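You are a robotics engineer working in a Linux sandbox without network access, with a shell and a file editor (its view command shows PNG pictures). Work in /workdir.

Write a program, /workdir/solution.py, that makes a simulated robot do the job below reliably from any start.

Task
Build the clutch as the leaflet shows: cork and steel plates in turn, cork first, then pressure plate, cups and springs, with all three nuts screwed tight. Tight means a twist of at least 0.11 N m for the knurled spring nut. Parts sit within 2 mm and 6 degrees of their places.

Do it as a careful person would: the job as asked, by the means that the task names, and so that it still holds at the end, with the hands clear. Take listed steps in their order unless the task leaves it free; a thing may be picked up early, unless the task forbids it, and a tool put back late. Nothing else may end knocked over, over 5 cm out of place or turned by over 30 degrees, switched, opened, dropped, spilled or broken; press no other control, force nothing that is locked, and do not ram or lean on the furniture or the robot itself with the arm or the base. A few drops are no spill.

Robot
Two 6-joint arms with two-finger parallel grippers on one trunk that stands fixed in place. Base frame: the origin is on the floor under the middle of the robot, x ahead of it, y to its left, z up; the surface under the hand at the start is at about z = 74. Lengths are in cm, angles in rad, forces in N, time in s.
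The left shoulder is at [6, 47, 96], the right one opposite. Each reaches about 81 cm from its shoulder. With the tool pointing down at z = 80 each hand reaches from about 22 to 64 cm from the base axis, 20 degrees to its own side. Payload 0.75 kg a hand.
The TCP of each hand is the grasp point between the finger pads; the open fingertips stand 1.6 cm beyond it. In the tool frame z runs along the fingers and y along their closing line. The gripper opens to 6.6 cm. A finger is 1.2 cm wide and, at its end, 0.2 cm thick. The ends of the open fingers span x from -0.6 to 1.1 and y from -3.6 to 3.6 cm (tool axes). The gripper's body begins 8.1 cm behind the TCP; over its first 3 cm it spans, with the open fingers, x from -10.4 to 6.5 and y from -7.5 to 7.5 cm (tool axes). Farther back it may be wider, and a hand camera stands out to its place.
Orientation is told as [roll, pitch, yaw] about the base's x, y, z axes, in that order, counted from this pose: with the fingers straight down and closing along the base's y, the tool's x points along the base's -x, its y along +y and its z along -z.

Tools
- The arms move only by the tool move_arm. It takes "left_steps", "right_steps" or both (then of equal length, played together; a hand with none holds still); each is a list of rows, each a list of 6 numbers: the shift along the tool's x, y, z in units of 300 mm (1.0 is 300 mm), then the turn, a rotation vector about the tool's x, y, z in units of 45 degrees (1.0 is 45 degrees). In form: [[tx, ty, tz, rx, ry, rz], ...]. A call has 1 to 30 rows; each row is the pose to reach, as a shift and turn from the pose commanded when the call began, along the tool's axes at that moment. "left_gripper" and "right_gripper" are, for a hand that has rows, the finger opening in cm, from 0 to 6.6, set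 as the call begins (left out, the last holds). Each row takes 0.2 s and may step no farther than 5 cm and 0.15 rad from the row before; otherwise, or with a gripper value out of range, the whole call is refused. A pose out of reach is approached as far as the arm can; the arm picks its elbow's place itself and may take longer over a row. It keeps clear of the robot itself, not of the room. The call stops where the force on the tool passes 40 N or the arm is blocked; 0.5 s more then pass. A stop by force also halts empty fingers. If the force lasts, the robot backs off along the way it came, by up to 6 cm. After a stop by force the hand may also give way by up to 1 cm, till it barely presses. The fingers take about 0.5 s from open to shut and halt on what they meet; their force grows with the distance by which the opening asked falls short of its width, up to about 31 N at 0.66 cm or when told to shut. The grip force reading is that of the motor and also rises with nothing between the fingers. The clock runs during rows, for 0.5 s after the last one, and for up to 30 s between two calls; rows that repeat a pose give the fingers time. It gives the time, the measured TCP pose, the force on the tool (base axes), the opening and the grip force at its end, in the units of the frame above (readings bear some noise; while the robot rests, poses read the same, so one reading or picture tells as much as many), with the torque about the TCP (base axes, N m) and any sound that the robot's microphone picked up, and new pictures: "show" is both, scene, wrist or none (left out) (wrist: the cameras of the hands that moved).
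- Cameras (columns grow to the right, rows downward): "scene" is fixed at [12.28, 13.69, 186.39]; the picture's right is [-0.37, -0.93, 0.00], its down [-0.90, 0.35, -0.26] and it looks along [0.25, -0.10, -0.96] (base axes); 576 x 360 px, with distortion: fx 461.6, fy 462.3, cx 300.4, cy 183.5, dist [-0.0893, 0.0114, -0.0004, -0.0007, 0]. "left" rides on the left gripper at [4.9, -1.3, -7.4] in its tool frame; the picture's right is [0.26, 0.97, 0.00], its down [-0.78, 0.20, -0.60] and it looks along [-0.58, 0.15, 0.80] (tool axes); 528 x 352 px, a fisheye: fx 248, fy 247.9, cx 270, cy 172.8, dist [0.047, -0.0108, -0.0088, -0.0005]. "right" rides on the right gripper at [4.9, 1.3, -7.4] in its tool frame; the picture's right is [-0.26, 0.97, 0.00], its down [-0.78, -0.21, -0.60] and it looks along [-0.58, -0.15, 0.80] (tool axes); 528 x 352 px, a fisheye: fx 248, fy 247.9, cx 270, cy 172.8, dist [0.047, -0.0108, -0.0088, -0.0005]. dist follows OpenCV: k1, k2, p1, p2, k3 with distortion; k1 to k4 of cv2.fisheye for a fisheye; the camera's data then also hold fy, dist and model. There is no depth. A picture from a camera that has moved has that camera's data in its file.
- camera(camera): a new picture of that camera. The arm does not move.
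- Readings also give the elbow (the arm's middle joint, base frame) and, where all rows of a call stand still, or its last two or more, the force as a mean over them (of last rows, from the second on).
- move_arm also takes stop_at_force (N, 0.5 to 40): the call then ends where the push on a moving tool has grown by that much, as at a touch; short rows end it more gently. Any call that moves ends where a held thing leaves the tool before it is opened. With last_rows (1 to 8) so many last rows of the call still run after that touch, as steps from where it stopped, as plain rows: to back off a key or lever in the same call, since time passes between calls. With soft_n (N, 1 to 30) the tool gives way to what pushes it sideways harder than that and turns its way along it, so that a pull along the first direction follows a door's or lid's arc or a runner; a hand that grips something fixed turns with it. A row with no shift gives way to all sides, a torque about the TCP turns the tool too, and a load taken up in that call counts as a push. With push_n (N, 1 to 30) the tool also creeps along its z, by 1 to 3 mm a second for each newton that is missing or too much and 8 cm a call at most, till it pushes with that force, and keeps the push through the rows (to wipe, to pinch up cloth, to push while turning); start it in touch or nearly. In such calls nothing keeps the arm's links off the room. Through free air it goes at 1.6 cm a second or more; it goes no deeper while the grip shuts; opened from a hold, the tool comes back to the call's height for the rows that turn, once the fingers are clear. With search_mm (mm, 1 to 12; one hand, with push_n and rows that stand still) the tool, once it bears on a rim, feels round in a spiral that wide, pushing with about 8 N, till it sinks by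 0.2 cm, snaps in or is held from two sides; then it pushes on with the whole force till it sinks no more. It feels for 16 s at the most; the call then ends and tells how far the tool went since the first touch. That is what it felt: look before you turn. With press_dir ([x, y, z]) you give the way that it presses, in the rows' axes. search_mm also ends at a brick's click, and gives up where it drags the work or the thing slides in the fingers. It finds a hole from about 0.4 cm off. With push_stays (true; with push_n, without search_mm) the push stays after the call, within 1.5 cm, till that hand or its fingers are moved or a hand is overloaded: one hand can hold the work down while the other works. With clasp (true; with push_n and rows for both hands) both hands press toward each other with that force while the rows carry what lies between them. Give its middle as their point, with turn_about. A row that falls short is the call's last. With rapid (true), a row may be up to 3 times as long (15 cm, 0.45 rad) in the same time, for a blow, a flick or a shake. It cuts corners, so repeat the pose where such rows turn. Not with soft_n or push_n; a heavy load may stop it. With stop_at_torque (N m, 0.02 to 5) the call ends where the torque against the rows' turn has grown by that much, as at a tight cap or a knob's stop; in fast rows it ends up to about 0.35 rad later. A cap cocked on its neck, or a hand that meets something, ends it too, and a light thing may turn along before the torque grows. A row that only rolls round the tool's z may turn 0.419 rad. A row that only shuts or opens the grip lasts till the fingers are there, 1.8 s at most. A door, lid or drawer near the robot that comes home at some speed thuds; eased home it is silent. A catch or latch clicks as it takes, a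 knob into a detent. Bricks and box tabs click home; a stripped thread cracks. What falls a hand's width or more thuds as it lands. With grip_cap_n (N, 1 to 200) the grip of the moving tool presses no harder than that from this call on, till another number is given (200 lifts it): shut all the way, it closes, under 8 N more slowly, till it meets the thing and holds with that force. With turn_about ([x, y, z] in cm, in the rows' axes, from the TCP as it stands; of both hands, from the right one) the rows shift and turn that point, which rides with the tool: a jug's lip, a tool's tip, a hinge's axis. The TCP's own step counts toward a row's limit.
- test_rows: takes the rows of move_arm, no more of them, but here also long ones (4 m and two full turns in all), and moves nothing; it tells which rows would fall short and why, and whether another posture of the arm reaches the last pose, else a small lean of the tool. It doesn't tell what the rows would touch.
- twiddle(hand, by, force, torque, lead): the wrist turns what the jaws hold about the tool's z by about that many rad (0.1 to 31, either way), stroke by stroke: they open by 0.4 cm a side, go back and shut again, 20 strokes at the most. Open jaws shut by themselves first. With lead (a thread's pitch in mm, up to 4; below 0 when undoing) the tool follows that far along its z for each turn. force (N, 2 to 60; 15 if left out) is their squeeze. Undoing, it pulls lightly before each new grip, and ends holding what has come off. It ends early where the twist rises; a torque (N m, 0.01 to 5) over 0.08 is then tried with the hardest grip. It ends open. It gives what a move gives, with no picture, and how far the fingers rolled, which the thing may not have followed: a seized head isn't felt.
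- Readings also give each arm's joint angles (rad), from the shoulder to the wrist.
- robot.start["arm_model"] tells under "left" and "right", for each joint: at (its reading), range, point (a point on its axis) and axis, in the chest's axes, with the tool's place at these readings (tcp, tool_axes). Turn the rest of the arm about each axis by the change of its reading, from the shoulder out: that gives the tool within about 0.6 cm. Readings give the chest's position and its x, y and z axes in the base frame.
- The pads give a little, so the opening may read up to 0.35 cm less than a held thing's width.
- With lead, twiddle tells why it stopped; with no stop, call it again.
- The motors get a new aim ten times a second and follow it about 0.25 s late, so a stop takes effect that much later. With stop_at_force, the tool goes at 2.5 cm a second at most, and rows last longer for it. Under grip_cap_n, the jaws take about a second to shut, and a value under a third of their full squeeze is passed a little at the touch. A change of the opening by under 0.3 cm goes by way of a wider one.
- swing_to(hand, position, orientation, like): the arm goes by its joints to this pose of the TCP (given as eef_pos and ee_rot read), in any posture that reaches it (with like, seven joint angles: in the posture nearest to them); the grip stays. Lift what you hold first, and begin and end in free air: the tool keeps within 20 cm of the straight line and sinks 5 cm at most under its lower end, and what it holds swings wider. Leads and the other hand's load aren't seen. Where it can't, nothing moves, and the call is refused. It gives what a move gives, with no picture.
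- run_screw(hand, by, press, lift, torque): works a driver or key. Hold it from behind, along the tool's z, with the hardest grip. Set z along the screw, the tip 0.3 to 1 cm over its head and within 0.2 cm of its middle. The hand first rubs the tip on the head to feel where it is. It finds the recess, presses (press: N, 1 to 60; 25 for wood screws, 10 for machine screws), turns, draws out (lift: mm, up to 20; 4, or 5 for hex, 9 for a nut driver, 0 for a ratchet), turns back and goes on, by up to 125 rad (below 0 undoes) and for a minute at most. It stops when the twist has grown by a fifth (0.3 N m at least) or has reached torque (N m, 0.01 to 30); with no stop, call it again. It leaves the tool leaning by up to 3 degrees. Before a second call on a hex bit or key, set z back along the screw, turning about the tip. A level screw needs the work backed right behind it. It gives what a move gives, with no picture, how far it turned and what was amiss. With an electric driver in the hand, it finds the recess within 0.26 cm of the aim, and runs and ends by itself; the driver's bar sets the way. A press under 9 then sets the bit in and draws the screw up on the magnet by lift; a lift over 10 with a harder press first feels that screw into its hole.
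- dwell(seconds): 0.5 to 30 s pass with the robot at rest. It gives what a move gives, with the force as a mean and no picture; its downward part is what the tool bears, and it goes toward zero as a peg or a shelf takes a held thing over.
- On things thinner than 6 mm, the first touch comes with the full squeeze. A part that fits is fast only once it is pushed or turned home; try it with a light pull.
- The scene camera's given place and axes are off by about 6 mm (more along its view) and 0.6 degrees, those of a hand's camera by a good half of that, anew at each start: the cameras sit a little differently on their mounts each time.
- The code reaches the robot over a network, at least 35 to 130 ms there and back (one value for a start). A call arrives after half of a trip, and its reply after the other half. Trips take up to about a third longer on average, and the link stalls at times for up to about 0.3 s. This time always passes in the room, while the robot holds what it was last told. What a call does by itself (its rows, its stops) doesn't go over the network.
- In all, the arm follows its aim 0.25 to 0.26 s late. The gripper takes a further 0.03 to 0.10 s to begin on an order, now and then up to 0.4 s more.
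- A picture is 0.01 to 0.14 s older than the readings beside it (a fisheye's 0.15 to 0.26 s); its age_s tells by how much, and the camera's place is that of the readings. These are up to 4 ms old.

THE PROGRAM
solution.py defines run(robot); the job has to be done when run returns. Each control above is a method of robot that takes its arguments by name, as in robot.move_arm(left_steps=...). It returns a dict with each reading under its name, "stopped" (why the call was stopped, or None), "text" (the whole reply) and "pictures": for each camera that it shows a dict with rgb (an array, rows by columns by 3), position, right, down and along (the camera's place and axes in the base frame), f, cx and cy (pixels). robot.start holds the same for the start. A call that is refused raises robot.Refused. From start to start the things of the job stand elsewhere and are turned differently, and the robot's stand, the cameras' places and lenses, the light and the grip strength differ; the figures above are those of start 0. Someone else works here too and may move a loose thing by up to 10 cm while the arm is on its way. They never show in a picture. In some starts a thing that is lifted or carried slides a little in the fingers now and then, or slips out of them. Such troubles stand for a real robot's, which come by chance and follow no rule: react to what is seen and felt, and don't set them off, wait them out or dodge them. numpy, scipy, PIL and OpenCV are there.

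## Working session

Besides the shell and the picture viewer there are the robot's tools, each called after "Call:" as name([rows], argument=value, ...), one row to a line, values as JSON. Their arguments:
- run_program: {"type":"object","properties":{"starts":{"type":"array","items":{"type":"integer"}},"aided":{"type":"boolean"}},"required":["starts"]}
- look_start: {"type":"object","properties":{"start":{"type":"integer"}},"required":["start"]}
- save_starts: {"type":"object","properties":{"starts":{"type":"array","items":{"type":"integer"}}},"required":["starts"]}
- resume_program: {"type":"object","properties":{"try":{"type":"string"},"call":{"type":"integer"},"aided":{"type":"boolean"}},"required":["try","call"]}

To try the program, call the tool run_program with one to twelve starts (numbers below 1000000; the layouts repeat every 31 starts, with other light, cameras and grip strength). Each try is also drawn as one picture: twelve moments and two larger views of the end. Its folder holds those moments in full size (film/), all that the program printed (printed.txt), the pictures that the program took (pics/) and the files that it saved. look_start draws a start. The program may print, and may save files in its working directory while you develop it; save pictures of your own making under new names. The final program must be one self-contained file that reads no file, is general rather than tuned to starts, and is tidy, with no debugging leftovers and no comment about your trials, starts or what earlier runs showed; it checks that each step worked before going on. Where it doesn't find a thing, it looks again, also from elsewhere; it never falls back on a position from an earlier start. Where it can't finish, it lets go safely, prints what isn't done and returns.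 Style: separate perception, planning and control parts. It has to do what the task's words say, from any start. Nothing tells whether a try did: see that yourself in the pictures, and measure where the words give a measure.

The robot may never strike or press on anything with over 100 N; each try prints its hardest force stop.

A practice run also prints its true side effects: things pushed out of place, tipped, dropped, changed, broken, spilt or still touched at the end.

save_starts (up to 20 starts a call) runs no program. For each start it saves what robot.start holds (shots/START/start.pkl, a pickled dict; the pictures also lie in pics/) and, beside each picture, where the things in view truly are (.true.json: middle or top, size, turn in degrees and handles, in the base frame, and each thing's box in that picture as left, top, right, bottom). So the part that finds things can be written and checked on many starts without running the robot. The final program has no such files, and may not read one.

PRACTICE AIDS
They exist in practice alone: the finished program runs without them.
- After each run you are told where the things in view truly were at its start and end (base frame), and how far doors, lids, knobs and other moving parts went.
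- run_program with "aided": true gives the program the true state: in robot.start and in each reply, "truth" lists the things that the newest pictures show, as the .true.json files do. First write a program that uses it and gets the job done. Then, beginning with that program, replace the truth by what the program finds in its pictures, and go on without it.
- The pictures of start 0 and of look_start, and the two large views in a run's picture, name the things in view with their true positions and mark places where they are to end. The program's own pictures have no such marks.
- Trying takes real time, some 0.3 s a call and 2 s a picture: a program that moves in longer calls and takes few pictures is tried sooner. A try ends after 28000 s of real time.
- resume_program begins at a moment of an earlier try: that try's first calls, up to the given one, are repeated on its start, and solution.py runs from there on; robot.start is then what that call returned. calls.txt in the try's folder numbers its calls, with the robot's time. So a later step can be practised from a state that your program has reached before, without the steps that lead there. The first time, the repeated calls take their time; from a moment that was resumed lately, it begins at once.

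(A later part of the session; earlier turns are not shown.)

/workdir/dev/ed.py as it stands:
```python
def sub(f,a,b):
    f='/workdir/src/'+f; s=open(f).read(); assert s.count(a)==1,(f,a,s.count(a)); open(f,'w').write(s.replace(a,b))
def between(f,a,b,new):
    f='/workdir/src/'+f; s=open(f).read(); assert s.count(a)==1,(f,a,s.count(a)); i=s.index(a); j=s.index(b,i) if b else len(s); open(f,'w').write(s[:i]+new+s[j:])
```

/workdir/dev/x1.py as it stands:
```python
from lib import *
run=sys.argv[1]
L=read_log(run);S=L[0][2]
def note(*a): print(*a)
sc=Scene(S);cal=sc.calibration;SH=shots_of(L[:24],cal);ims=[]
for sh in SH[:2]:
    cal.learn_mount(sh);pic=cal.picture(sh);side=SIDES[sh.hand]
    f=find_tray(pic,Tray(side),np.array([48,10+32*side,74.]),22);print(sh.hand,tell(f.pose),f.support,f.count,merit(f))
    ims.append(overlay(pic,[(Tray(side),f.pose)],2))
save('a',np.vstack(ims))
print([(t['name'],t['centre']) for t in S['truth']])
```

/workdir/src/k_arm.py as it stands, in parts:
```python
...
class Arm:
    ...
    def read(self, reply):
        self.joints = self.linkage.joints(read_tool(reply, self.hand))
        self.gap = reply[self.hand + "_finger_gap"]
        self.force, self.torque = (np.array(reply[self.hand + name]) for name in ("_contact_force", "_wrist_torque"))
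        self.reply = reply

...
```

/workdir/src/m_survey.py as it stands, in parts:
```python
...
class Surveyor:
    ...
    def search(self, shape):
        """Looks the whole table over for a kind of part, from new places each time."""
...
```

```bash
cd /workdir/dev; sed -i "s/f='\/workdir\/src\/'+f;/f='\/workdir\/src\/'+f.replace('.py','')+'.py';/" ed.py; python3 e_.py; python3 x1.py 025_start110 | head -3; cd ..; awk -F'[][]' '$2>=150 && $2<=275' runs/025_start101/notes.txt | grep -v -e '  edge' -e 'seat fits' -e '  basket 0' | cut -c1-210 | head -120
```

```text
left [54.61 31.16 75.43] yaw -0.5 lean 2.5 0.7574127538792043 160 0.6550596790306632
right [ 53.55 -32.28  73.7 ] yaw 2.0 lean 0.7 0.579635291266792 211 0.5182332477003946
[('clutch basket', [55.4, -0.6, 78.3]), ('cork plate', [46.7, 22.7, 76.5]), ('steel plate', [47.2, -26.3, 76.4]), ('cork plate', [60.3, 22.7, 76.5]), ('steel plate', [47.7, -40.1, 76.4]), ('cork plate', [46.7, 36.5, 76.5]), ('steel plate', [61.3, -39.6, 76.4]), ('cork plate', [60.3, 36.5, 76.5]), ('pressure plate', [60.8, -40.8, 77.3]), ('spring cup', [43.1, 7.4, 74.9]), ('clutch spring', [41.4, -4.6, 75.5]), ('spring cup', [66.6, 8.6, 75.0]), ('clutch spring', [69.1, 35.6, 75.5]), ('spring cup', [36.0, 23.9, 75.0]), ('clutch spring', [42.1, -0.4, 75.5]), ('knurled spring nut', [38.0, -28.3, 74.8])]
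[152] eased twist -6 [ 0.41 -0.86  0.33 -0.  ]
[154]   seat fit [ 0.06 -0.27  6.05] yaw 91.6 lean 3.3 0.82 257
[154]    redness -0.02
[154] LAID steel plate hang 1.60 [ 0.06 -0.27  6.05] yaw 91.6 lean 3.3 want [0.  0.  4.7] yaw 30.0 lean 0.0 ('TRUE', [52.6, 3.3, 80.0], -31.0, 3) ('TRUE', [52.8, 3.3, 78.3], -93.0, 0)
[159] eased twist -2 [-0.88 -0.13  0.77  0.  ]
[161]   seat fit [-0.14 -0.05  5.68] yaw 90.0 lean 12.1 0.77 248
[161]    redness -0.02
[161] LAID steel plate hang 1.88 [-0.14 -0.05  5.68] yaw 90.0 lean 12.1 want [0.  0.  4.7] yaw 30.0 lean 0.0 ('TRUE', [52.8, 3.3, 79.5], -32.0, 12) ('TRUE', [52.8, 3.3, 78.3], -93.0, 0)
[161] SETBACK the steel plate hangs over its place
[162] MOVE steel plate 5.36 left 22 True [53.47  3.15 79.63] yaw -2.9 lean 11.8
[163] sight steel plate [53.5   3.13 79.77] yaw -3.0 lean 11.8 0.69 187 [ 0.03 -0.02  0.14] ('TRUE', [52.8, 3.3, 79.5], -32.0, 12)
[164] sight steel plate [53.55  3.12 79.78] yaw -2.9 lean 11.9 0.64 173 [ 0.05 -0.01  0.01] ('TRUE', [52.8, 3.3, 79.5], -32.0, 12)
[174] gap 0.38 of 1.3450000000000002 [-0.88 -0.45 -1.1  -0.02]
[175] SETBACK the fingers missed the steel plate
[181]   seat fit [-0.04 -0.05  5.57] yaw 29.5 lean 12.3 0.68 231
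[181]    redness -0.03
[181] LAID steel plate hang 1.79 [-0.04 -0.05  5.57] yaw 29.5 lean 12.3 want [0.  0.  4.7] yaw 30.0 lean 0.0 ('TRUE', [52.8, 3.3, 79.5], -32.0, 12) ('TRUE', [52.8, 3.3, 78.3], -93.0, 0)
[188] eased twist 0 [-0.26  0.22  0.1  -0.  ]
[190]   seat fit [ 0.06 -0.04  4.53] yaw 30.9 lean 0.6 0.44 179
[190]    redness -0.02
[190] LAID steel plate hang -0.12 [ 0.06 -0.04  4.53] yaw 30.9 lean 0.6 want [0.  0.  4.7] yaw 30.0 lean 0.0 ('TRUE', [52.8, 3.3, 78.5], -33.0, 0) ('TRUE', [52.8, 3.3, 78.3], -93.0, 0)
[190] SEAT steel plate sim 645 real 830
[190] MOVE steel plate 2.64 left -15 True [56.89 28.26 77.09] yaw -24.7 lean 0.7
[192] sight steel plate [56.99 28.35 76.98] yaw -26.4 lean 1.3 0.43 212 [ 0.1   0.09 -0.11] ('TRUE', [52.8, 3.3, 78.5], -33.0, 0)
[193] sight steel plate [57.   28.34 76.92] yaw -19.8 lean 1.7 0.49 196 [ 0.01 -0.01 -0.06] ('TRUE', [52.8, 3.3, 78.5], -33.0, 0)
[203] gap 1.2 of 1.3450000000000002 [ 0.25  0.02 -0.03  0.  ]
[204] held [-0.12  0.01 -0.04 -6.26 -0.49 24.35] 0.49 141 gap 1.20 [56.57 28.39 80.83] yaw -104.9 lean 3.2 ('TRUE', [52.8, 3.3, 78.5], -33.0, 0)
[204] SETBACK the steel plate does not fit in as it is held
[207] held [-0.06  0.    0.01 -0.06 -0.06  0.11] 0.44 139 gap 1.20 [57.45 42.08 81.07] yaw 117.4 lean 0.1 ('TRUE', [52.8, 3.3, 78.5], -33.0, 0)
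[211] put miss [-0.05  0.02 -0.13  0.  ]
[212] opened 2.01 from 1.20
[213] sight steel plate [57.57 42.05 76.94] yaw 119.0 lean 2.8 0.48 183 [ 0.1  -0.02  0.44] ('TRUE', [52.8, 3.3, 78.5], -33.0, 0)
[213] MOVE steel plate 2.45 left -15 True [57.57 42.05 76.94] yaw 119.0 lean 2.8
[214] sight steel plate [57.54 42.18 77.13] yaw 123.4 lean 2.6 0.49 211 [-0.03  0.13  0.19] ('TRUE', [52.8, 3.3, 78.5], -33.0, 0)
[215] sight steel plate [57.43 42.17 76.97] yaw 122.5 lean 3.1 0.46 199 [-0.11 -0.01 -0.16] ('TRUE', [52.8, 3.3, 78.5], -33.0, 0)
[224] gap 0.0 of 1.3450000000000002 [-0.14 -0.03  0.08  0.  ]
[225] SETBACK the fingers missed the steel plate
[229] MOVE steel plate 2.91 right 30 True [ 55.75 -37.89  76.2 ] yaw -16.5 lean 0.9
[231] sight steel plate [ 55.67 -37.76  76.35] yaw -16.3 lean 0.2 0.70 224 [-0.08  0.14  0.15] ('TRUE', [55.2, -37.4, 76.4], -107.0, 0)
[232] sight steel plate [ 55.64 -37.77  76.4 ] yaw -16.7 lean 0.2 0.68 209 [-0.03 -0.01  0.04] ('TRUE', [55.2, -37.4, 76.4], -107.0, 0)
[237] gap 1.23 of 1.3450000000000002 [-0.01 -0.   -0.22  0.  ]
[238] STOPPED stopped in row 6 (right hand): the held thing left the tool; the commanded pose is now the measured one
[238] SETBACK a part slipped out of the fingers
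[240] suspect steel plate 0.63 [ 53.68 -39.51  76.3 ] yaw -4.0 lean 1.1
[240] MOVE steel plate 2.78 right 30 True [ 53.68 -39.51  76.3 ] yaw -4.0 lean 1.1
[241] sight steel plate [ 53.78 -39.44  76.32] yaw -3.9 lean 0.1 0.64 203 [0.1  0.07 0.03] ('TRUE', [53.2, -39.1, 76.4], -94.0, 0)
[242] sight steel plate [ 53.72 -39.38  76.37] yaw -3.8 lean 0.2 0.66 210 [-0.06  0.06  0.05] ('TRUE', [53.2, -39.1, 76.4], -94.0, 0)
[246] gap 1.26 of 1.3450000000000002 [-0.07 -0.01 -0.12 -0.  ]
[247] held [-0.04 -0.02 -0.   -0.47 -1.15  0.67] 0.60 185 gap 1.26 [ 53.71 -39.5   80.8 ] yaw -64.4 lean 1.3 ('TRUE', [53.1, -39.2, 80.8], -94.0, 1)
[248] held [ 0.05  0.01  0.04  0.47  1.23 -0.6 ] 0.51 187 gap 1.25 [53.54  2.97 86.8 ] yaw -63.4 lean 7.7 ('TRUE', [52.9, 3.3, 86.7], -93.0, 8)
[248]   in basket [ 0.03 -0.02 12.78] yaw 29.7 lean 8.0
[250] held [ 0.02  0.01  0.    0.18  0.53 -0.26] 0.53 189 gap 1.25 [53.48  3.08 83.7 ] yaw -62.8 lean 7.9 ('TRUE', [52.8, 3.4, 83.5], -93.0, 8)
[250]   in basket [-0.04 -0.09  9.68] yaw 30.2 lean 8.0
[250] SETBACK the basket is not where it was
[252] held [ 0.08 -0.    0.03  0.45  0.85 -0.25] 0.63 191 gap 1.26 [ 38.56 -19.48  81.3 ] yaw 3.3 lean 1.5 ('TRUE', [38.0, -19.2, 81.2], -26.0, 2)
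[255] put miss [-0.05 -0.08 -0.09 -0.  ]
[256] opened 2.03 from 1.26
[257] sight steel plate [ 38.17 -19.18  76.28] yaw 3.7 lean 3.1 0.62 195 [-0.01  0.03 -0.22] ('TRUE', [37.6, -19.0, 76.2], -26.0, 3)
[259] basket [53.47  3.05 74.02] yaw -92.9 lean 0.3 0.5213810600023995
[259] MOVE steel plate 2.87 right 30 True [ 38.17 -19.18  76.28] yaw 3.7 lean 3.1
[261] sight steel plate [ 38.17 -19.15  76.28] yaw 3.6 lean 3.5 0.59 261 [ 0.    0.03 -0.  ] ('TRUE', [37.6, -19.0, 76.2], -26.0, 3)
[262] sight steel plate [ 38.19 -19.13  76.27] yaw 3.6 lean 3.2 0.59 232 [ 0.03  0.02 -0.01] ('TRUE', [37.6, -19.0, 76.2], -26.0, 3)
[266] gap 1.29 of 1.3450000000000002 [-0.04 -0.06 -0.08 -0.  ]
[267] held [-0.04  0.01 -0.08  0.6  -0.18  0.1 ] 0.60 171 gap 1.29 [ 38.25 -19.09  80.73] yaw -177.1 lean 2.9 ('TRUE', [37.7, -18.9, 80.7], -27.0, 3)
[268] held [ 0.02 -0.    0.01  0.06  0.18  0.35] 0.63 173 gap 1.29 [53.42  3.09 86.94] yaw 117.0 lean 8.1 ('TRUE', [52.7, 3.4, 86.8], -93.0, 8)
[268]   in basket [-0.07 -0.18 12.87] yaw -149.8 lean 8.0
[270] held [ 0.   -0.01  0.   -0.08 -0.1  -0.02] 0.67 173 gap 1.29 [53.58  2.93 84.03] yaw 116.8 lean 7.6 ('TRUE', [52.9, 3.2, 83.9], -93.0, 8)
[270]   in basket [0.12 0.02 9.96] yaw -150.3 lean 7.6
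[270] lined [0.06 0.08 0.27 0.01]
[271] held [ 0.01 -0.    0.   -0.1  -0.03 -0.08] 0.69 173 gap 1.29 [53.73  2.9  82.33] yaw 117.0 lean 7.2 ('TRUE', [53.0, 3.2, 82.2], -93.0, 7)
[271]   in basket [0.14 0.14 8.25] yaw -150.1 lean 7.0
[272] lined [-0.08 -0.03 -0.05  0.  ]
[273] lowered [ 0.08  0.    0.05 -0.  ]
[274] hooked [ 0.09 -0.02  0.01  0.  ] [-0.84  0.54  0.  ]
[275] opened 2.11 from 1.29
```

```bash
cd /workdir; awk -F'[][]' '$2>=247 && $2<=251' runs/025_start101/notes.txt | cut -c1-170; awk -F'[][]' '$2>=175 && $2<=181' runs/025_start101/notes.txt | cut -c1-170; grep -h SETBACK runs/024*/notes.txt runs/025*/notes.txt | sed 's/^\[[0-9]*\] //' | sort | uniq -c | sort -rn; cat dev/s1.py; python3 - <<'E'
import glob,re,numpy as np
v=[]
for f in glob.glob('/workdir/runs/02[45]*/notes.txt'):
    L=open(f).read().split('\n')
    for a,b in zip(L,L[1:]):
        m=re.search(r'  basket (\d\.\d+) (\d+)',a)
        if m and 'in basket' in b: v.append((float(m[1]),int(m[2])))
v=np.array(v);print(len(v),np.percentile(v[:,0],[0,1,2,5,10,25,50]),np.percentile(v[:,1],[0,1,2,5,10,25,50]))
E
```

```text
[247] held [-0.04 -0.02 -0.   -0.47 -1.15  0.67] 0.60 185 gap 1.26 [ 53.71 -39.5   80.8 ] yaw -64.4 lean 1.3 ('TRUE', [53.1, -39.2, 80.8], -94.0, 1)
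[248] held [ 0.05  0.01  0.04  0.47  1.23 -0.6 ] 0.51 187 gap 1.25 [53.54  2.97 86.8 ] yaw -63.4 lean 7.7 ('TRUE', [52.9, 3.3, 86.7], -93.0, 8)
[248]   basket 0.45 167 [53.61  3.14 74.02] yaw -93.0 lean 0.7 ('TRUE', [52.8, 3.3, 78.3], -93.0, 0)
[248]   in basket [ 0.03 -0.02 12.78] yaw 29.7 lean 8.0
[250]     edge -1.02 [ 0.   -0.01  0.46 -0.  ]
[250] held [ 0.02  0.01  0.    0.18  0.53 -0.26] 0.53 189 gap 1.25 [53.48  3.08 83.7 ] yaw -62.8 lean 7.9 ('TRUE', [52.8, 3.4, 83.5], -93.0, 8)
[250]   basket 0.36 262 [53.54  3.1  74.  ] yaw -93.2 lean 1.2 ('TRUE', [52.8, 3.3, 78.3], -93.0, 0)
[250]   in basket [-0.04 -0.09  9.68] yaw 30.2 lean 8.0
[250] SETBACK the basket is not where it was
[175] SETBACK the fingers missed the steel plate
[181]   basket 0.56 528 [53.52  3.06 74.05] yaw -93.0 lean 0.4 ('TRUE', [52.8, 3.3, 78.3], -93.0, 0)
[181]   seat fits [0.31 0.31 0.3  0.4  0.29 0.23 0.3  0.32 0.29 0.28 0.34 0.61 0.34 0.6  0.31 0.38 0.2 ]
[181]   seat fit [-0.04 -0.05  5.57] yaw 29.5 lean 12.3 0.68 231
[181]    redness -0.03
[181] LAID steel plate hang 1.79 [-0.04 -0.05  5.57] yaw 29.5 lean 12.3 want [0.  0.  4.7] yaw 30.0 lean 0.0 ('TRUE', [52.8, 3.3, 79.5], -32.0, 12) ('TRUE', [52.8, 3.3, 7
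     15 SETBACK the fingers missed the steel plate
     11 SETBACK the fingers missed the nut on its stud
     10 SETBACK the steel plate hangs over its place
     10 SETBACK a part slipped out of the fingers
      5 SETBACK the basket is not where it was
      4 SETBACK the steel plate is not where it was
      3 SETBACK the spring is not where it was
      3 SETBACK the pressure plate is not where it was
      2 SETBACK the steel plate slipped out
      2 SETBACK the nut's thread did not catch
      2 SETBACK the nut is not where it was
      1 SETBACK the steel plate does not fit in as it is held
      1 SETBACK the spring cup is not where it was
      1 SETBACK the fingers missed the spring cup
      1 SETBACK the cork plate is not where it was
      1 SETBACK the cork plate hangs over its place
      1 SETBACK the cork plate does not go down
      1 SETBACK stopped in row 5 (right hand): the force on the tool passed its limit at 45 N (the readings are from after the stop); the commanded pose is now the measured one
      1 SETBACK stopped in row 3 (left hand): the force on the tool passed its limit at 40 N (the readings are from after the stop); the commanded pose is now the measured one
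      1 SETBACK stopped in row 2 (left hand): the force on the tool passed its limit at 40 N (the readings are from after the stop); the commanded pose is now the measured one
      1 SETBACK stopped in row 1 (left hand): the force on the tool passed its limit at 43 N (the readings are from after the stop); the commanded pose is now the measured one
import re,sys,glob
for d in sorted(glob.glob('/workdir/runs/%s*/notes.txt'%sys.argv[1])):
    out=[];cur=None
    for l in open(d):
        m=re.match(r'\[(\d+)\] (.*)',l)
        if not m: continue
        n,t=m.groups()
        if t.startswith('SEAT'): out.append('\n   %s:'%t.split()[1][:3] if 0 else ' | '+(t.split()[1][:2] if 'cup' not in t else 'cu'))
        elif t.startswith('MOVE'):
            x=re.search(r'([\d.inf]+) (left|right|None) (-?\d+|None) (True|False)',t);out.append(' %s%s%s'%(x[2][0],x[3],'' if x[4]=='True' else '>'))
        elif t.startswith('LAID'):
            x=re.search(r'hang (-?[\d.]+)',t);h=float(x[1]);y=re.search(r'lean [\d.]+ ([\d.]+) (\d+) ',t[t.index('want'):]);me=float(y[1])*int(y[2])/(int(y[2])+25)
            if h>.35 or me<.25: out.append(' h%.1f(%.2f)'%(h,me))
        elif t.startswith('eased'): out.append(' E')
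        elif t.startswith('felt in'): out.append(' f')
        elif t.startswith('SETBACK'): out.append(' !%s'%n)
    print(d.split('/')[-2],''.join(out))
649 [0.28   0.3148 0.3696 0.42   0.45   0.49   0.53  ] [ 44.    68.    82.76 131.   151.8  195.   233.  ]
```

```bash
cd /workdir; cat src/i_plan.py
```

```text
# --------------------------------------------------------------------------
# Planning: which hand takes a part, how, and where to
# --------------------------------------------------------------------------

Hold = namedtuple("Hold", "tool pinch width lean")
Seat = namedtuple("Seat", "shape pose stud")
Move = namedtuple("Move", "cost hand hold grasp place")
Plan = namedtuple("Plan", "cost move last")
Drag = namedtuple("Drag", "hand tool shift")
NO_MOVE = Move(np.inf, None, None, None, None)
ROOM = 0.7
TIP = np.array([0.3, 0, Fingertips.end])
NUT_PINCH = np.array([0.24, 0, Fingertips.end - 0.45])


def hold_at(point, yaw, lean, depth, width, across=0.3):
    """A hold with a point of the part between the pads, so deep in from the fingertips."""
    rotation, pinch = pointing(yaw, lean, yaw), np.array([across, 0, Fingertips.end - depth])
    return Hold(pose(rotation, point - rotation @ pinch), pinch, width, lean)


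def holds(shape):
    """The ways to hold a part, apart from those that its symmetry adds."""
    if isinstance(shape, PressurePlate):
        return [hold_at(0.95 * UP, yaw, lean, 0.45, 2 * shape.knob)
                for yaw in np.arange(0, 120, 15) * DEG for lean in np.array([0, 15, 30, 42]) * DEG]
    if isinstance(shape, Plate):
        angle, outer = (0, shape.tab_end) if isinstance(shape, CorkPlate) else (np.pi / 6, shape.outer)
        point = (outer + shape.inner) / 2 * heading(angle) - shape.thick / 2 * UP
        return [hold_at(point, angle + side * np.pi / 2, lean, shape.thick / 2 + 0.2, outer - shape.inner)
                for side in (-1, 1) for lean in np.array([0, 8, 15, 22, 30, -15]) * DEG]
    return [hold_at((shape.top - shape.grip) * UP, 0, lean, 0.3 + 0.1 * (lean == 0), 2 * shape.rim,
                    0.24 if isinstance(shape, Nut) and not lean else 0.3)
            for lean in np.unique(np.outer((-1, 1), (0, 12, 22, 30, 36, 42, 48, 54, 58, 62, 66, 75, 90))) * DEG]


def odd_holds(shape):
    """The ways to hold a lying part only for laying it anew: by its ends, or from beyond its bottom."""
    hold = hold_at(np.zeros(3), 0, 0.0, 0.2, shape.length)
    by_ends = [hold._replace(tool=pose(rot_z(spin * DEG) @ rot_x(side * np.pi / 2)) @ hold.tool)
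               for side in (-1, 1) for spin in (0, 4, 8, 12)]
    return by_ends + [hold_at((shape.top - shape.grip) * UP, 0, side * lean * DEG, 0.3, 2 * shape.rim)._replace(lean=np.pi / 2)
                      for side in (-1, 1) for lean in range(105, 151, 9)]


def all_holds(shape):
    return holds(shape) + odd_holds(shape)


def turns(shape):
    """The turns that leave a part as it is."""
    count = shape.symmetry or 24
    spins = [pose(rot_z(2 * np.pi * k / count)) for k in range(count)]
    flipped = [pose(rot_x(np.pi)) @ spin for spin in spins]
    return spins + flipped if shape.reversible else spins


def seats(basket):
    """Where the parts belong in the basket's frame, in the order of the leaflet."""
    places, level = [], basket.floor
    for shape in [CorkPlate(), SteelPlate()] * 3 + [CorkPlate(), PressurePlate()]:
        level += shape.thick
        yaw = {CorkPlate: 0, SteelPlate: np.pi / 6, PressurePlate: basket.first_stud}[type(shape)]
        places.append(Seat(shape, flat_pose(0, 0, level, yaw), None))
    cup_bottom = level + Cup.flange - Cup.length
    for shape, bottom in ((Cup(), cup_bottom), (Spring(), cup_bottom + Cup.floor), (Nut(), basket.stud_top)):
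        places += [Seat(shape, flat_pose(*stud, bottom - shape.bottom), k) for k, stud in enumerate(basket.studs())]
    return places


def crowding(gaps, wanted):
    """The cost of fingers that come nearer to things than wanted."""
    if gaps.min() < -0.35:
        return np.inf
    return 3 * max(wanted - gaps.min(), 0) + 6 * max(-gaps.min(), 0) + np.maximum(wanted - gaps, 0).sum() / 10


class Planner:
    """Chooses hands, holds and resting places."""

    HOVER, REGRASP, MOST_DRAG, MOST_LEVER = 4.5, 2.0, 4.1, 34.0
    NUT_HEIGHT, MOST_SKEW, FIRST_TURN = 8.8, 17 * DEG, 0.8

    def __init__(self, scene, space):
        self.scene, self.space = scene, space
        self.attempt, self.shunned = None, []

    def shun_attempt(self):
        """Makes the tool pose of the last attempt dear, so that the next is made in another way."""
        self.shunned += [] if self.attempt is None else [self.attempt]
        self.attempt = None

    def reach_cost(self, hand, tool):
        if tool[2, 2] > -0.38:
            return np.inf
        failures = sum(apart(tool, other) < 1.5 and np.trace(tool[:3, :3].T @ other[:3, :3]) > 2.75
                       for other in self.shunned)
        return failures + max(self.space.strain(hand, tool), self.space.strain(hand, raised(tool, self.HOVER)))

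    def body_cost(self, tool, ignore=()):
        """The cost of a gripper's body that comes near things."""
        gap = self.space.clearance(apply(tool, HAND_BODY), ignore)
        return 5 * max(0.7 - gap, 0) if gap > 0.15 else np.inf

    def cheapest(self, hand, tools, room_cost):
        """The best of some tool poses: first by reach, then by the room for the hand."""
        best = (np.inf, None)
        for cost, k in sorted((self.reach_cost(hand, tool), k) for k, tool in enumerate(tools)):
            if cost >= best[0]:
                break
            best = min(best, (cost + room_cost(tools[k]), k), key=first)
        return best

    def on_table(self, hand, hold, part, place):
        """The cost of holding a part at a place on the table, and the part's best turn there."""
        fingers, give = finger_points(hold.width + ROOM), 0.2 * isinstance(part.shape, Plate)

        def room_cost(tool):
            cost = self.body_cost(tool, [part]) + 8 * tool[2, 1] ** 2
            if np.isfinite(cost):
                cost += crowding(self.space.finger_gaps(apply(raised(tool, give), fingers), part), 0.4)
            return cost

        places = [place @ turn for turn in turns(part.shape)]
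        cost, k = self.cheapest(hand, [turned @ hold.tool for turned in places], room_cost)
        return cost, None if k is None else places[k]

    def release(self, seat, hold):
        """The pose in the basket in which a part is let go: as low as the opened fingertips stay clear.

        A steel plate dips on its far side, which so goes round the hub before the fingers open.
        """
        basket, shape = self.scene.basket.shape, seat.shape
        tips = apply(hold.tool, Fingertips(hold.width + shape.let_go).ends())

        def lifted(place):
            return raised(place, max(max(basket.hub_top, basket.level) + 0.15 - apply(place, tips)[:, 2].min(), shape.drop))

        place = lifted(seat.pose)
        if isinstance(shape, SteelPlate):
            outward = unit(tips.mean(axis=0) * (1, 1, 0))
            dip = place[2, 3] + shape.bottom - max(basket.hub_top - 0.48, basket.level)
            place = lifted(seat.pose @ pose(turn(dip / (2 * shape.inner) * np.cross(outward, UP)), -0.08 * outward))
        return place

    def in_basket(self, hand, hold, seat):
        """The cost of bringing a part to its seat, and the seat in the part's best turn there."""
        basket, fingers = self.scene.basket, finger_points(hold.width + seat.shape.let_go)

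        def room_cost(tool):
            gaps = basket.shape.close_distance(apply(inverse(basket.pose) @ tool, fingers), seat.stud)
            cost = self.body_cost(tool) + crowding(gaps, 0.25)
            if isinstance(seat.shape, Nut):
                cost += self.space.strain(hand, raised(swivelled(tool, hold.pinch, self.FIRST_TURN), 1))
            return cost

        over = inverse(seat.pose) @ self.release(seat, hold)
        places = [seat.pose @ turn for turn in turns(seat.shape) if turn[2, 2] > 0]
        cost, k = self.cheapest(hand, [basket.pose @ place @ over @ hold.tool for place in places], room_cost)
        cost += abs(hold.lean) * (2 if isinstance(seat.shape, Plate) else 1)
        return cost, None if k is None else seat._replace(pose=places[k])

    def hold_cost(self, hand, hold):
        """Rings are best seen on the side away from the camera; a level hand is the most exact."""
        return 0.3 * (inverse(hold.tool)[1, 3] * SIDES[hand] < -1) + 0.3 * abs(hold.lean)

    def grasps(self, part, place, ways=holds):
        """For each hand and hold, the cheapest way to hold a part that lies at a place."""
        options = {}
        for hand, (k, hold) in itertools.product(SIDES, enumerate(ways(part.shape))):
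            cost, turned = self.on_table(hand, hold, part, place)
            if np.isfinite(cost):
                options[hand, k] = Move(cost + self.hold_cost(hand, hold), hand, hold, turned, None)
        return options

    def direct(self, grasps, seat_costs):
        return min((move._replace(cost=move.cost + seat_costs[key]) for key, move in grasps.items()),
                   key=first, default=NO_MOVE)

    def seat_costs(self, seat):
        return {(hand, k): self.in_basket(hand, hold, seat)[0]
                for hand in SIDES for k, hold in enumerate(holds(seat.shape))}

    def carry(self, grasps, part, place):
        """The cheapest way to set a part down at a place."""
        best = NO_MOVE
        for move in sorted(grasps.values(), key=first):
            if move.cost < best.cost:
                cost, turned = self.on_table(move.hand, move.hold, part, place)
                best = min(best, move._replace(cost=move.cost + cost, place=turned), key=first)
        return best

    def is_free(self, part, place, footprint):
        return self.space.clearance(apply(place, footprint), [part]) > 0.25

    def level_feet(self, spacing, footing, overhang=0):
        """Points on the table and the trays round which a circle lies level, but for some twelfths of it in a row."""
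        spots = itertools.product(np.arange(Scene.WORKPLACE[0][0] + 4.5, 13, spacing), np.arange(-42, 43, spacing), [0])
        points = apply(self.scene.middle(), list(spots))
        levels = self.scene.support(points[:, None] + arc(footing, 0, 12)[0])
        points[:, 2] = levels.max(axis=1)
        low = levels < points[:, 2:]
        return points[~np.all([np.roll(low, k, axis=1) for k in range(overhang + 1)], axis=0).any(axis=1)]

    def stations(self, part):
        """Free places at which a part can rest upright, each with a cost; a plate is best raised off its ground."""
        shape = part.shape
        if isinstance(shape, Sleeve):
            places = [(0, flat_pose(*foot - shape.bottom * UP)) for foot in self.level_feet(3, 1.5)]
            radii = (0.1, 0.8, 1.6, 2.4)
        else:
            places = [(0, tray.pose @ flat_pose(*spot, Tray.rail_top + shape.thick))
                      for tray in self.scene.trays.values() for spot in tray.shape.rests()]
            places += [(1, tray.pose @ flat_pose(*spot, shape.thick))
                       for tray in self.scene.trays.values() for spot in tray.shape.sidings()]
            places += [(1, flat_pose(*foot + shape.thick * UP)) for foot in self.level_feet(1.5, 4.3, 4)]
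            radii = np.arange(shape.size, shape.inner - 1, -0.5)
        footprint = np.concatenate([arc(radius, shape.bottom + 0.3, 6 + int(14 * radius))[0] for radius in radii])
        others = [other for other in self.scene.parts if other is not part and isinstance(other.shape, Plate)]
        return [(cost, place) for cost, place in places if self.is_free(part, place, footprint)
                and all(apart(place, other.pose) > other.shape.size + shape.size for other in others)]

    def spread(self, stations, rank, count):
        """The best ranked stations that lie some way from each other."""
        chosen = []
        for cost, place in sorted(stations, key=lambda station: station[0] + rank(station[1][:3, 3])):
            if len(chosen) < count and all(apart(place, other) > 4 or abs(place[2, 3] - other[2, 3]) > 0.5 for _, other in chosen):
                chosen.append((cost, place))
        return chosen

    def handy(self, stations, hands, count):
        """The stations that lie best for all of some hands."""
        shoulders = [self.space.calibration.linkage[hand].shoulder for hand in hands]
        return self.spread(stations, lambda point: 0.15 * max(
            abs(np.hypot(*(point - shoulder)[:2]) - 45) for shoulder in shoulders), count)

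    def by_station(self, part, grasps, seat_costs, stations, best):
        """The best plan that sets a part down at one of some stations, if it betters the best so far."""
        yaws = np.arange(0, 1, 0.25) * 2 * np.pi / part.shape.symmetry if part.shape.symmetry else [0]
        for (extra, station), yaw in itertools.product(stations, yaws):
            place = station @ pose(rot_z(yaw))
            move = self.carry(grasps, part, place)
            if move.cost + extra + self.REGRASP < best.cost:
                cost = move.cost + extra + self.REGRASP + self.direct(self.grasps(part, place), seat_costs).cost
                best = min(best, Plan(cost, move, False), key=first)
        return best

    def to_seat(self, part, seat):
        """The best plan for bringing a part to its seat: its cost, its first move, and whether that is the last."""
        grasps, seat_costs = self.grasps(part, part.pose), self.seat_costs(seat)
        move = self.direct(grasps, seat_costs)
        best = Plan(move.cost, move, True)
        if best.cost < min(seat_costs.values()) + self.REGRASP + 0.5:
            return best
        fitting = {hand for (hand, _), cost in seat_costs.items() if np.isfinite(cost)}
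        stations = self.stations(part)
        for hands in {frozenset([hand, other]) for hand in fitting for other, _ in grasps}:
            best = self.by_station(part, grasps, seat_costs, self.handy(stations, hands, 5), best)
        if best.cost > 9 and isinstance(part.shape, Sleeve):
            best = min(best, self.lay_down(part, grasps), key=first)
        if best.cost > 12 and is_lying(part.pose):
            best = min(best, self.lay_down(part, self.grasps(part, part.pose, odd_holds)), key=first)
        if best.cost > 30 and is_lying(part.pose):
            askew = [pose(rot_z(skew * DEG) @ part.pose[:3, :3], part.pose[:3, 3]) for skew in (-20, 20)]
            best = min([best] + [self.lay_down(part, self.grasps(part, place, all_holds)) for place in askew], key=first)
        return best

    def lay_down(self, part, grasps):
        """A plan that first lays a small part where it is easy to stand up: with its top toward the shoulder."""
        best = NO_MOVE
        for hand in {hand for hand, _ in grasps}:
            for _, place in self.handy(self.stations(part), [hand], 4):
                foot = place[:3, 3] + part.shape.bottom * UP
                lying = flat_pose(*foot, self.space.bearing(hand, foot) + np.pi) @ part.shape.rests()[2]
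                if apart(lying, part.pose) > 2 or lying[:3, 2] @ part.pose[:3, 2] < 0.8:
                    best = min(best, self.carry(grasps, part, lying), key=first)
        return Plan(best.cost + 3 * self.REGRASP, best, False)

    def aside(self, part):
        """The cheapest move of a part to a free place, away from where one hand leaves things for the other."""
        grasps, shoulders = self.grasps(part, part.pose), [pose(None, arm.shoulder) for arm in self.space.calibration.linkage.values()]
        stations = [(0.3 * max(86 - max(apart(place, shoulder) for shoulder in shoulders), 0), place)
                    for _, place in self.stations(part) if apart(place, part.pose) > part.shape.size + 4.8]
        moves = [(extra, self.carry(grasps, part, place)) for hand in {hand for hand, _ in grasps}
                 for extra, place in self.handy(stations, [hand], 5)]
        return min((move._replace(cost=move.cost + extra) for extra, move in moves), key=first, default=NO_MOVE)

    def in_the_way(self, part, seat):
        """Another part that can be moved aside, and without which a part gets to its seat; None if there is none."""
        parts, middle = self.scene.parts, self.scene.middle() @ flat_pose(-8, -12, 0)
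        others = [other for other in parts if other is not part and not self.scene.lying_on(other)]
        for other in sorted(others, key=lambda other: min(apart(other.pose, part.pose), apart(other.pose, middle)))[:4]:
            parts.remove(other)
            cost = self.to_seat(part, seat).cost
            parts.append(other)
            if np.isfinite(cost) and np.isfinite(self.aside(other).cost):
                return other
        return None

    def making_room(self, part):
        """The short drag of the basket after which a part is easiest to take, or None if none helps."""
        basket, options = self.scene.basket, []
        place, home = basket.pose, shifted(basket.pose, -self.scene.basket_dragged)
        rim = rectangle((-Basket.base_x, -Basket.base_y), (Basket.base_x, Basket.base_y), 1.0, 20)[0]
        needed = min(0.5, self.space.clearance(apply(place, rim), [basket]) - 0.1)
        for distance, k in itertools.product((0.65 * self.MOST_DRAG, self.MOST_DRAG), range(24)):
            goal = shifted(home, distance * heading(k * np.pi / 12))
            shift = goal[:3, 3] - place[:3, 3]
            levers = {hand: abs(np.cross(place[:3, 3] - arm.shoulder, unit(shift))[2])
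                      for hand, arm in self.space.calibration.linkage.items()}
            if apart(goal, place) > 1 and min(levers.values()) < self.MOST_LEVER and all(
                    self.space.clearance(apply(blend(place, goal, share), rim), [basket]) > needed for share in (0.5, 1)):
                basket.pose = blend(place, goal, 0.9)
                costs = [move.cost for move in self.grasps(part, part.pose).values()]
                basket.pose = place
                options += [(min(costs) - 0.05 * len(costs) + 0.02 * lever, hand, shift)
                            for hand, lever in levers.items() if costs and lever < self.MOST_LEVER]
        for _, hand, shift in sorted(options, key=first):
            tool = self.stud_grip(hand, shift)
            if tool is not None:
                return Drag(hand, tool, shift)
        return None

    def stud_grip(self, hand, shift):
        """The pose in which to drag the basket by the free stud that lies best in line with a shift."""
        basket, fingers, best = self.scene.basket, finger_points(1.6), (np.inf, None)
        turned = [pointing(yaw, lean, yaw) for yaw in np.arange(0, 360, 15) * DEG
                  for lean in np.array([0, 12, 24, 36, -12, -24, -36]) * DEG]
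        for stud, centre in enumerate(basket.shape.studs()):
            top = max([6.4] + [part.pose[2, 3] + part.shape.top for part in basket.shape.mounted
                               if np.hypot(*(part.pose[:2, 3] - centre)) < 1])
            point = apply(basket.pose, (*centre, top + 0.3))

            def room_cost(tool):
                gaps = basket.shape.close_distance(apply(inverse(basket.pose) @ tool, fingers), stud)
                return crowding(gaps, 0.3) + 2 * (1 + tool[2, 2]) + self.reach_cost(hand, shifted(tool, shift))

            tools = [pose(rotation, point - rotation @ TIP) for rotation in turned]
            cost, k = self.cheapest(hand, tools, room_cost)
            if k is not None and top < Basket.stud_top:
                offside = abs(np.cross(point - basket.pose[:3, 3], unit(shift))[2])
                best = min(best, (cost + offside + point[2], tools[k]), key=first)
        return best[1]

    def resting_place(self, hand, hold, part):
        """The pose in which to set down a part that a hand holds, or None if there is no place."""
        best = (np.inf, None)
        for extra, place in self.handy(self.stations(part), [hand], 8):
            cost, turned = self.on_table(hand, hold, part, place)
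            best = min(best, (cost + extra, turned), key=first)
        return best[1]

    def touch(self, point):
        """The hand and the pose with which to set shut fingertips on a point in the basket's frame."""
        basket, fingers, options = self.scene.basket, finger_points(0), []

        def room_cost(tool):
            return (crowding(basket.shape.close_distance(apply(inverse(basket.pose) @ tool, fingers)), 0.2)
                    + 2 * (1 + tool[2, 2]))

        for hand in SIDES:
            tip = apply(basket.pose, point)
            turned = [pointing(yaw, lean, self.space.bearing(hand, tip))
                      for yaw in np.arange(0, 360, 15) * DEG for lean in np.array([0, 12, 24, 36]) * DEG]
            tools = [pose(rotation, tip - rotation @ TIP) for rotation in turned]
            cost, k = self.cheapest(hand, tools, room_cost)
            options += [] if k is None else [(cost, hand, tools[k])]
        if not options:
            raise Impasse("a part that hangs in the basket is out of reach")
        return min(options, key=first)[1:]

    def nut_grip(self, hand, seat, sweep=0.0):
        """The most upright pose round a nut on its stud that can swivel by `sweep` either way; it is so swivelled."""
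        point = apply(self.scene.basket.pose, (*seat.pose[:2, 3], self.NUT_HEIGHT))
        bearing = self.space.bearing(hand, point)
        for lean in np.arange(0, 46, 1.5) * DEG:
            rotation = pointing(bearing, lean, bearing)
            tool = pose(rotation, point - rotation @ NUT_PINCH)
            if all(self.space.calibration.joints(hand, raised(swivelled(tool, NUT_PINCH, angle), rise))[2] > 0.36
                   for angle in (-sweep, sweep) for rise in (0, 1)):
                break
        return swivelled(tool, NUT_PINCH, sweep)

    def nut_hand(self, seat):
        return min(SIDES, key=lambda hand: self.nut_grip(hand, seat)[2, 2]
                   + 1e-4 * np.linalg.norm(self.scene.basket.pose[:3, 3] - self.space.calibration.linkage[hand].shoulder))

    def nut_stroke(self, hand, seat):
        """How far the wrist can roll either way with a nut: the pads must stay about upright, and the hand clear."""
        middle = self.nut_grip(hand, seat)
        for angle in np.arange(0.5, 2.61, 0.1):
            tools = [rolled(middle, NUT_PINCH, side * (angle + 0.1)) for side in (-1, 1)]
            if any(abs(tool[2, 1]) > np.sin(self.MOST_SKEW) or self.space.clearance(apply(tool, HAND_BODY)) < 0.7
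                   for tool in tools):
                break
        return angle
```

```bash
cd /workdir; cat dev/rp.py dev/harness.py; cat dev/v8.py | head -40; ls /tmp/rp; grep -l "basket is not where" runs/02[2-5]*/notes.txt | while read f; do echo $f; grep -B3 "basket is not where" $f | grep -e '  basket' | cut -c1-140; done
```

```text
"""replay a run's own solution.py against its log; pickles the Job at the given call numbers: rp.py RUN n1 n2 ..."""
import sys,os,pickle,types
run=sys.argv[1];marks=sorted(map(int,sys.argv[2:]));D='/workdir/runs/'+run
os.makedirs('/tmp/rp/'+run,exist_ok=True);os.chdir('/tmp/rp/'+run)
f=open(D+'/log.pkl','rb')
class Refused(Exception): pass
class Done(BaseException): pass
m=types.ModuleType('sol');sys.modules['sol']=m;exec(compile(open(D+'/solution.py').read(),'sol','exec'),m.__dict__)
if os.path.exists(D+'/modes.txt'): m.MODES={m.START:open(D+'/modes.txt').read()}
m.LIMIT=1e9
jobs=[];init=m.Job.__init__
def I(s,r): init(s,r);jobs.append(s)
m.Job.__init__=I
class P(pickle.Pickler):
    def persistent_id(s,o): return 'robot' if isinstance(o,(m.Logged,R)) else None
class R:
    Refused=Refused
    def __init__(s): s.start=pickle.load(f)[2];s.n=0
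    def __getattr__(s,name):
        if name.startswith('_'): raise AttributeError(name)
        def call(**kw):
            if s.n in marks:
                P(open('job_%d.pkl'%s.n,'wb')).dump(jobs[0]);print('saved',s.n)
                if s.n==marks[-1]: raise Done
            s.n+=1;n,k,r=pickle.load(f)
            assert n==name and k.keys()==kw.keys(),(s.n,'diverged')
            if isinstance(r,str): raise Refused(r)
            return r
        return call
try: m.run(R())
except Done: pass


# ---- development harness ----
import pickle, time, os, sys, types, glob
np.set_printoptions(suppress=True, linewidth=200, precision=2)
class Logged:
    def __init__(s, robot, n=0):
        s.r = robot; s.Refused = robot.Refused; s.start = robot.start; s.n = n; s.last = robot.start; s.truth = robot.start.get('truth', [])
        s.f = open('log.pkl', 'wb'); pickle.dump(('start', {}, robot.start), s.f); s.f.flush()
    def __getattr__(s, name):
        if name.startswith('_'): raise AttributeError(name)
        def call(**kw):
            s.n += 1
            try: r = getattr(s.r, name)(**kw)
            except s.Refused as e:
                pickle.dump((name, kw, str(e)), s.f); s.f.flush(); raise
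            pickle.dump((name, kw, r), s.f); s.f.flush(); s.last = r
            if r.get('pictures'): s.truth = r.get('truth', [])
            if r.get('stopped'): note('STOPPED', r['stopped'][:150])
            odd = [l for l in r['text'].split('\n') if not l.startswith(('time', 'left_', 'right_', 'chest', 'pictures', 'stopped', 'stops so far', 'left joints allow', 'right joints allow'))]
            if odd: note('TEXT', ' | '.join(odd)[:400])
            return r
        return call
_notes = open('notes.txt', 'w', buffering=1)
_robot = []
def note(*a): print('[%d]' % (_robot[0].n if _robot else 0), *a, file=_notes)
def logged(robot, n=0):
    _robot[:] = [Logged(robot, n)]; return _robot[0]
def _module():
    m = types.ModuleType(__name__); m.__dict__.update(globals()); sys.modules[__name__] = m
class _P(pickle.Pickler):
    def persistent_id(s, o): return 'robot' if isinstance(o, Logged) else None
class _U(pickle.Unpickler):
    def persistent_load(s, i): return _robot[0]
    def find_class(s, m, n): return globals()[n] if m == __name__ or m == 'solution' else super().find_class(m, n)
def checkpoint(state, tag=''):
    _module()
    with open('state_%d.pkl' % _robot[0].n, 'wb') as f: _P(f).dump((_robot[0].last['time'], state))
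    note('checkpoint', tag)
def restore(robot):
    """the newest checkpoint whose time is that of robot.start"""
    start = os.getcwd().split('_start')[-1]
    for p in sorted(glob.glob('/workdir/runs/*_start%s/state_*.pkl' % start), key=os.path.getmtime)[::-1]:
        if p.startswith(os.getcwd()): continue
        logged(robot, int(p.split('_')[-1][:-4])) if not _robot else None
        with open(p, 'rb') as f: t, state = _U(f).load()
        if abs(t - robot.start['time']) < .3:
            _robot[0].n = int(p.split('_')[-1][:-4]); note('restored', p); return state
    raise RuntimeError('no checkpoint at %s' % robot.start['time'])
def tell(T): return '%s yaw %.1f lean %.1f' % (T[:3, 3].round(2), yaw_of(T) / DEG, lean_of(T) / DEG)
def in_tool(a, b): return np.r_[b[:3, 3] - a[:3, 3], turn_vector(b[:3, :3] @ a[:3, :3].T) / DEG]
def true_near(shape, T):
    c = [t for t in _robot[0].truth if t['name'].endswith(shape.name)]
    if not c: return ''
    t = min(c, key=lambda t: np.linalg.norm(t['centre'] - T[:3, 3])); return 'TRUE', t['centre'], t['yaw'], t['tilt']
from lib import *
import lib,v7,time
for run,n in [x.split(':') for x in sys.argv[1:]]:
    for sc,pic,S,k,c in v7.events('024_start'+run,int(n)):
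        out=[]
        for q in S[k:k+1]+[q for q in S[k+1:k+2] if k<7 or q.shape.name==S[k].shape.name]:
            t=time.time();p=sc.seat_fit(pic,q)
            out.append('none' if p is None else 'hang %.2f off %.2f'%(p[2,3]-q.pose[2,3]+.75*q.shape.size*np.sin(lean_of(p)),apart(p,q.pose)))
        old=[l for l in open('/workdir/runs/024_start%s/notes.txt'%run) if l.startswith('[%d] LAID'%c)]
        print(run,c,S[k].shape.name[-12:],' | ABSENT '.join(out),'| old',old[0].split('hang')[1][:5] if old else '',flush=True)
023_start7
024_start62
024_start65
024_start66
024_start69
024_start79
024_start83
024_start86
024_start92
runs/023_start17/notes.txt
[83]   basket 0.15 342 [49.62 -0.99 74.08] yaw -92.9 lean 0.7 ('TRUE', [51.0, -2.1, 78.3], -96.0, 0)
runs/023_start4/notes.txt
[258]   basket 0.35 154 [47.47 23.95 74.01] yaw 111.2 lean 0.8 ('TRUE', [46.8, 24.2, 78.3], 107.0, 0)
runs/023_start7/notes.txt
[143]   basket 0.30 198 [49.66 15.7  74.05] yaw 26.4 lean 0.4 ('TRUE', [49.3, 15.1, 78.3], 34.0, 0)
runs/024_start65/notes.txt
[768]   basket 0.31 263 [51.92  3.34 73.93] yaw -82.0 lean 1.7 ('TRUE', [51.8, 3.4, 78.3], -88.0, 0)
runs/024_start66/notes.txt
[271]   basket 0.34 100 [47.51 24.   73.95] yaw 102.3 lean 1.1 ('TRUE', [46.6, 24.3, 78.3], 105.0, 0)
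runs/024_start86/notes.txt
[683]   basket 0.31 138 [49.5  18.53 73.87] yaw -80.6 lean 0.3 ('TRUE', [50.1, 18.4, 78.3], -88.0, 0)
runs/024_start92/notes.txt
[737]   basket 0.29 267 [50.31 13.52 73.98] yaw -87.4 lean 1.8 ('TRUE', [50.2, 13.3, 78.3], -89.0, 0)
runs/025_start101/notes.txt
[250]   basket 0.36 262 [53.54  3.1  74.  ] yaw -93.2 lean 1.2 ('TRUE', [52.8, 3.3, 78.3], -93.0, 0)
```

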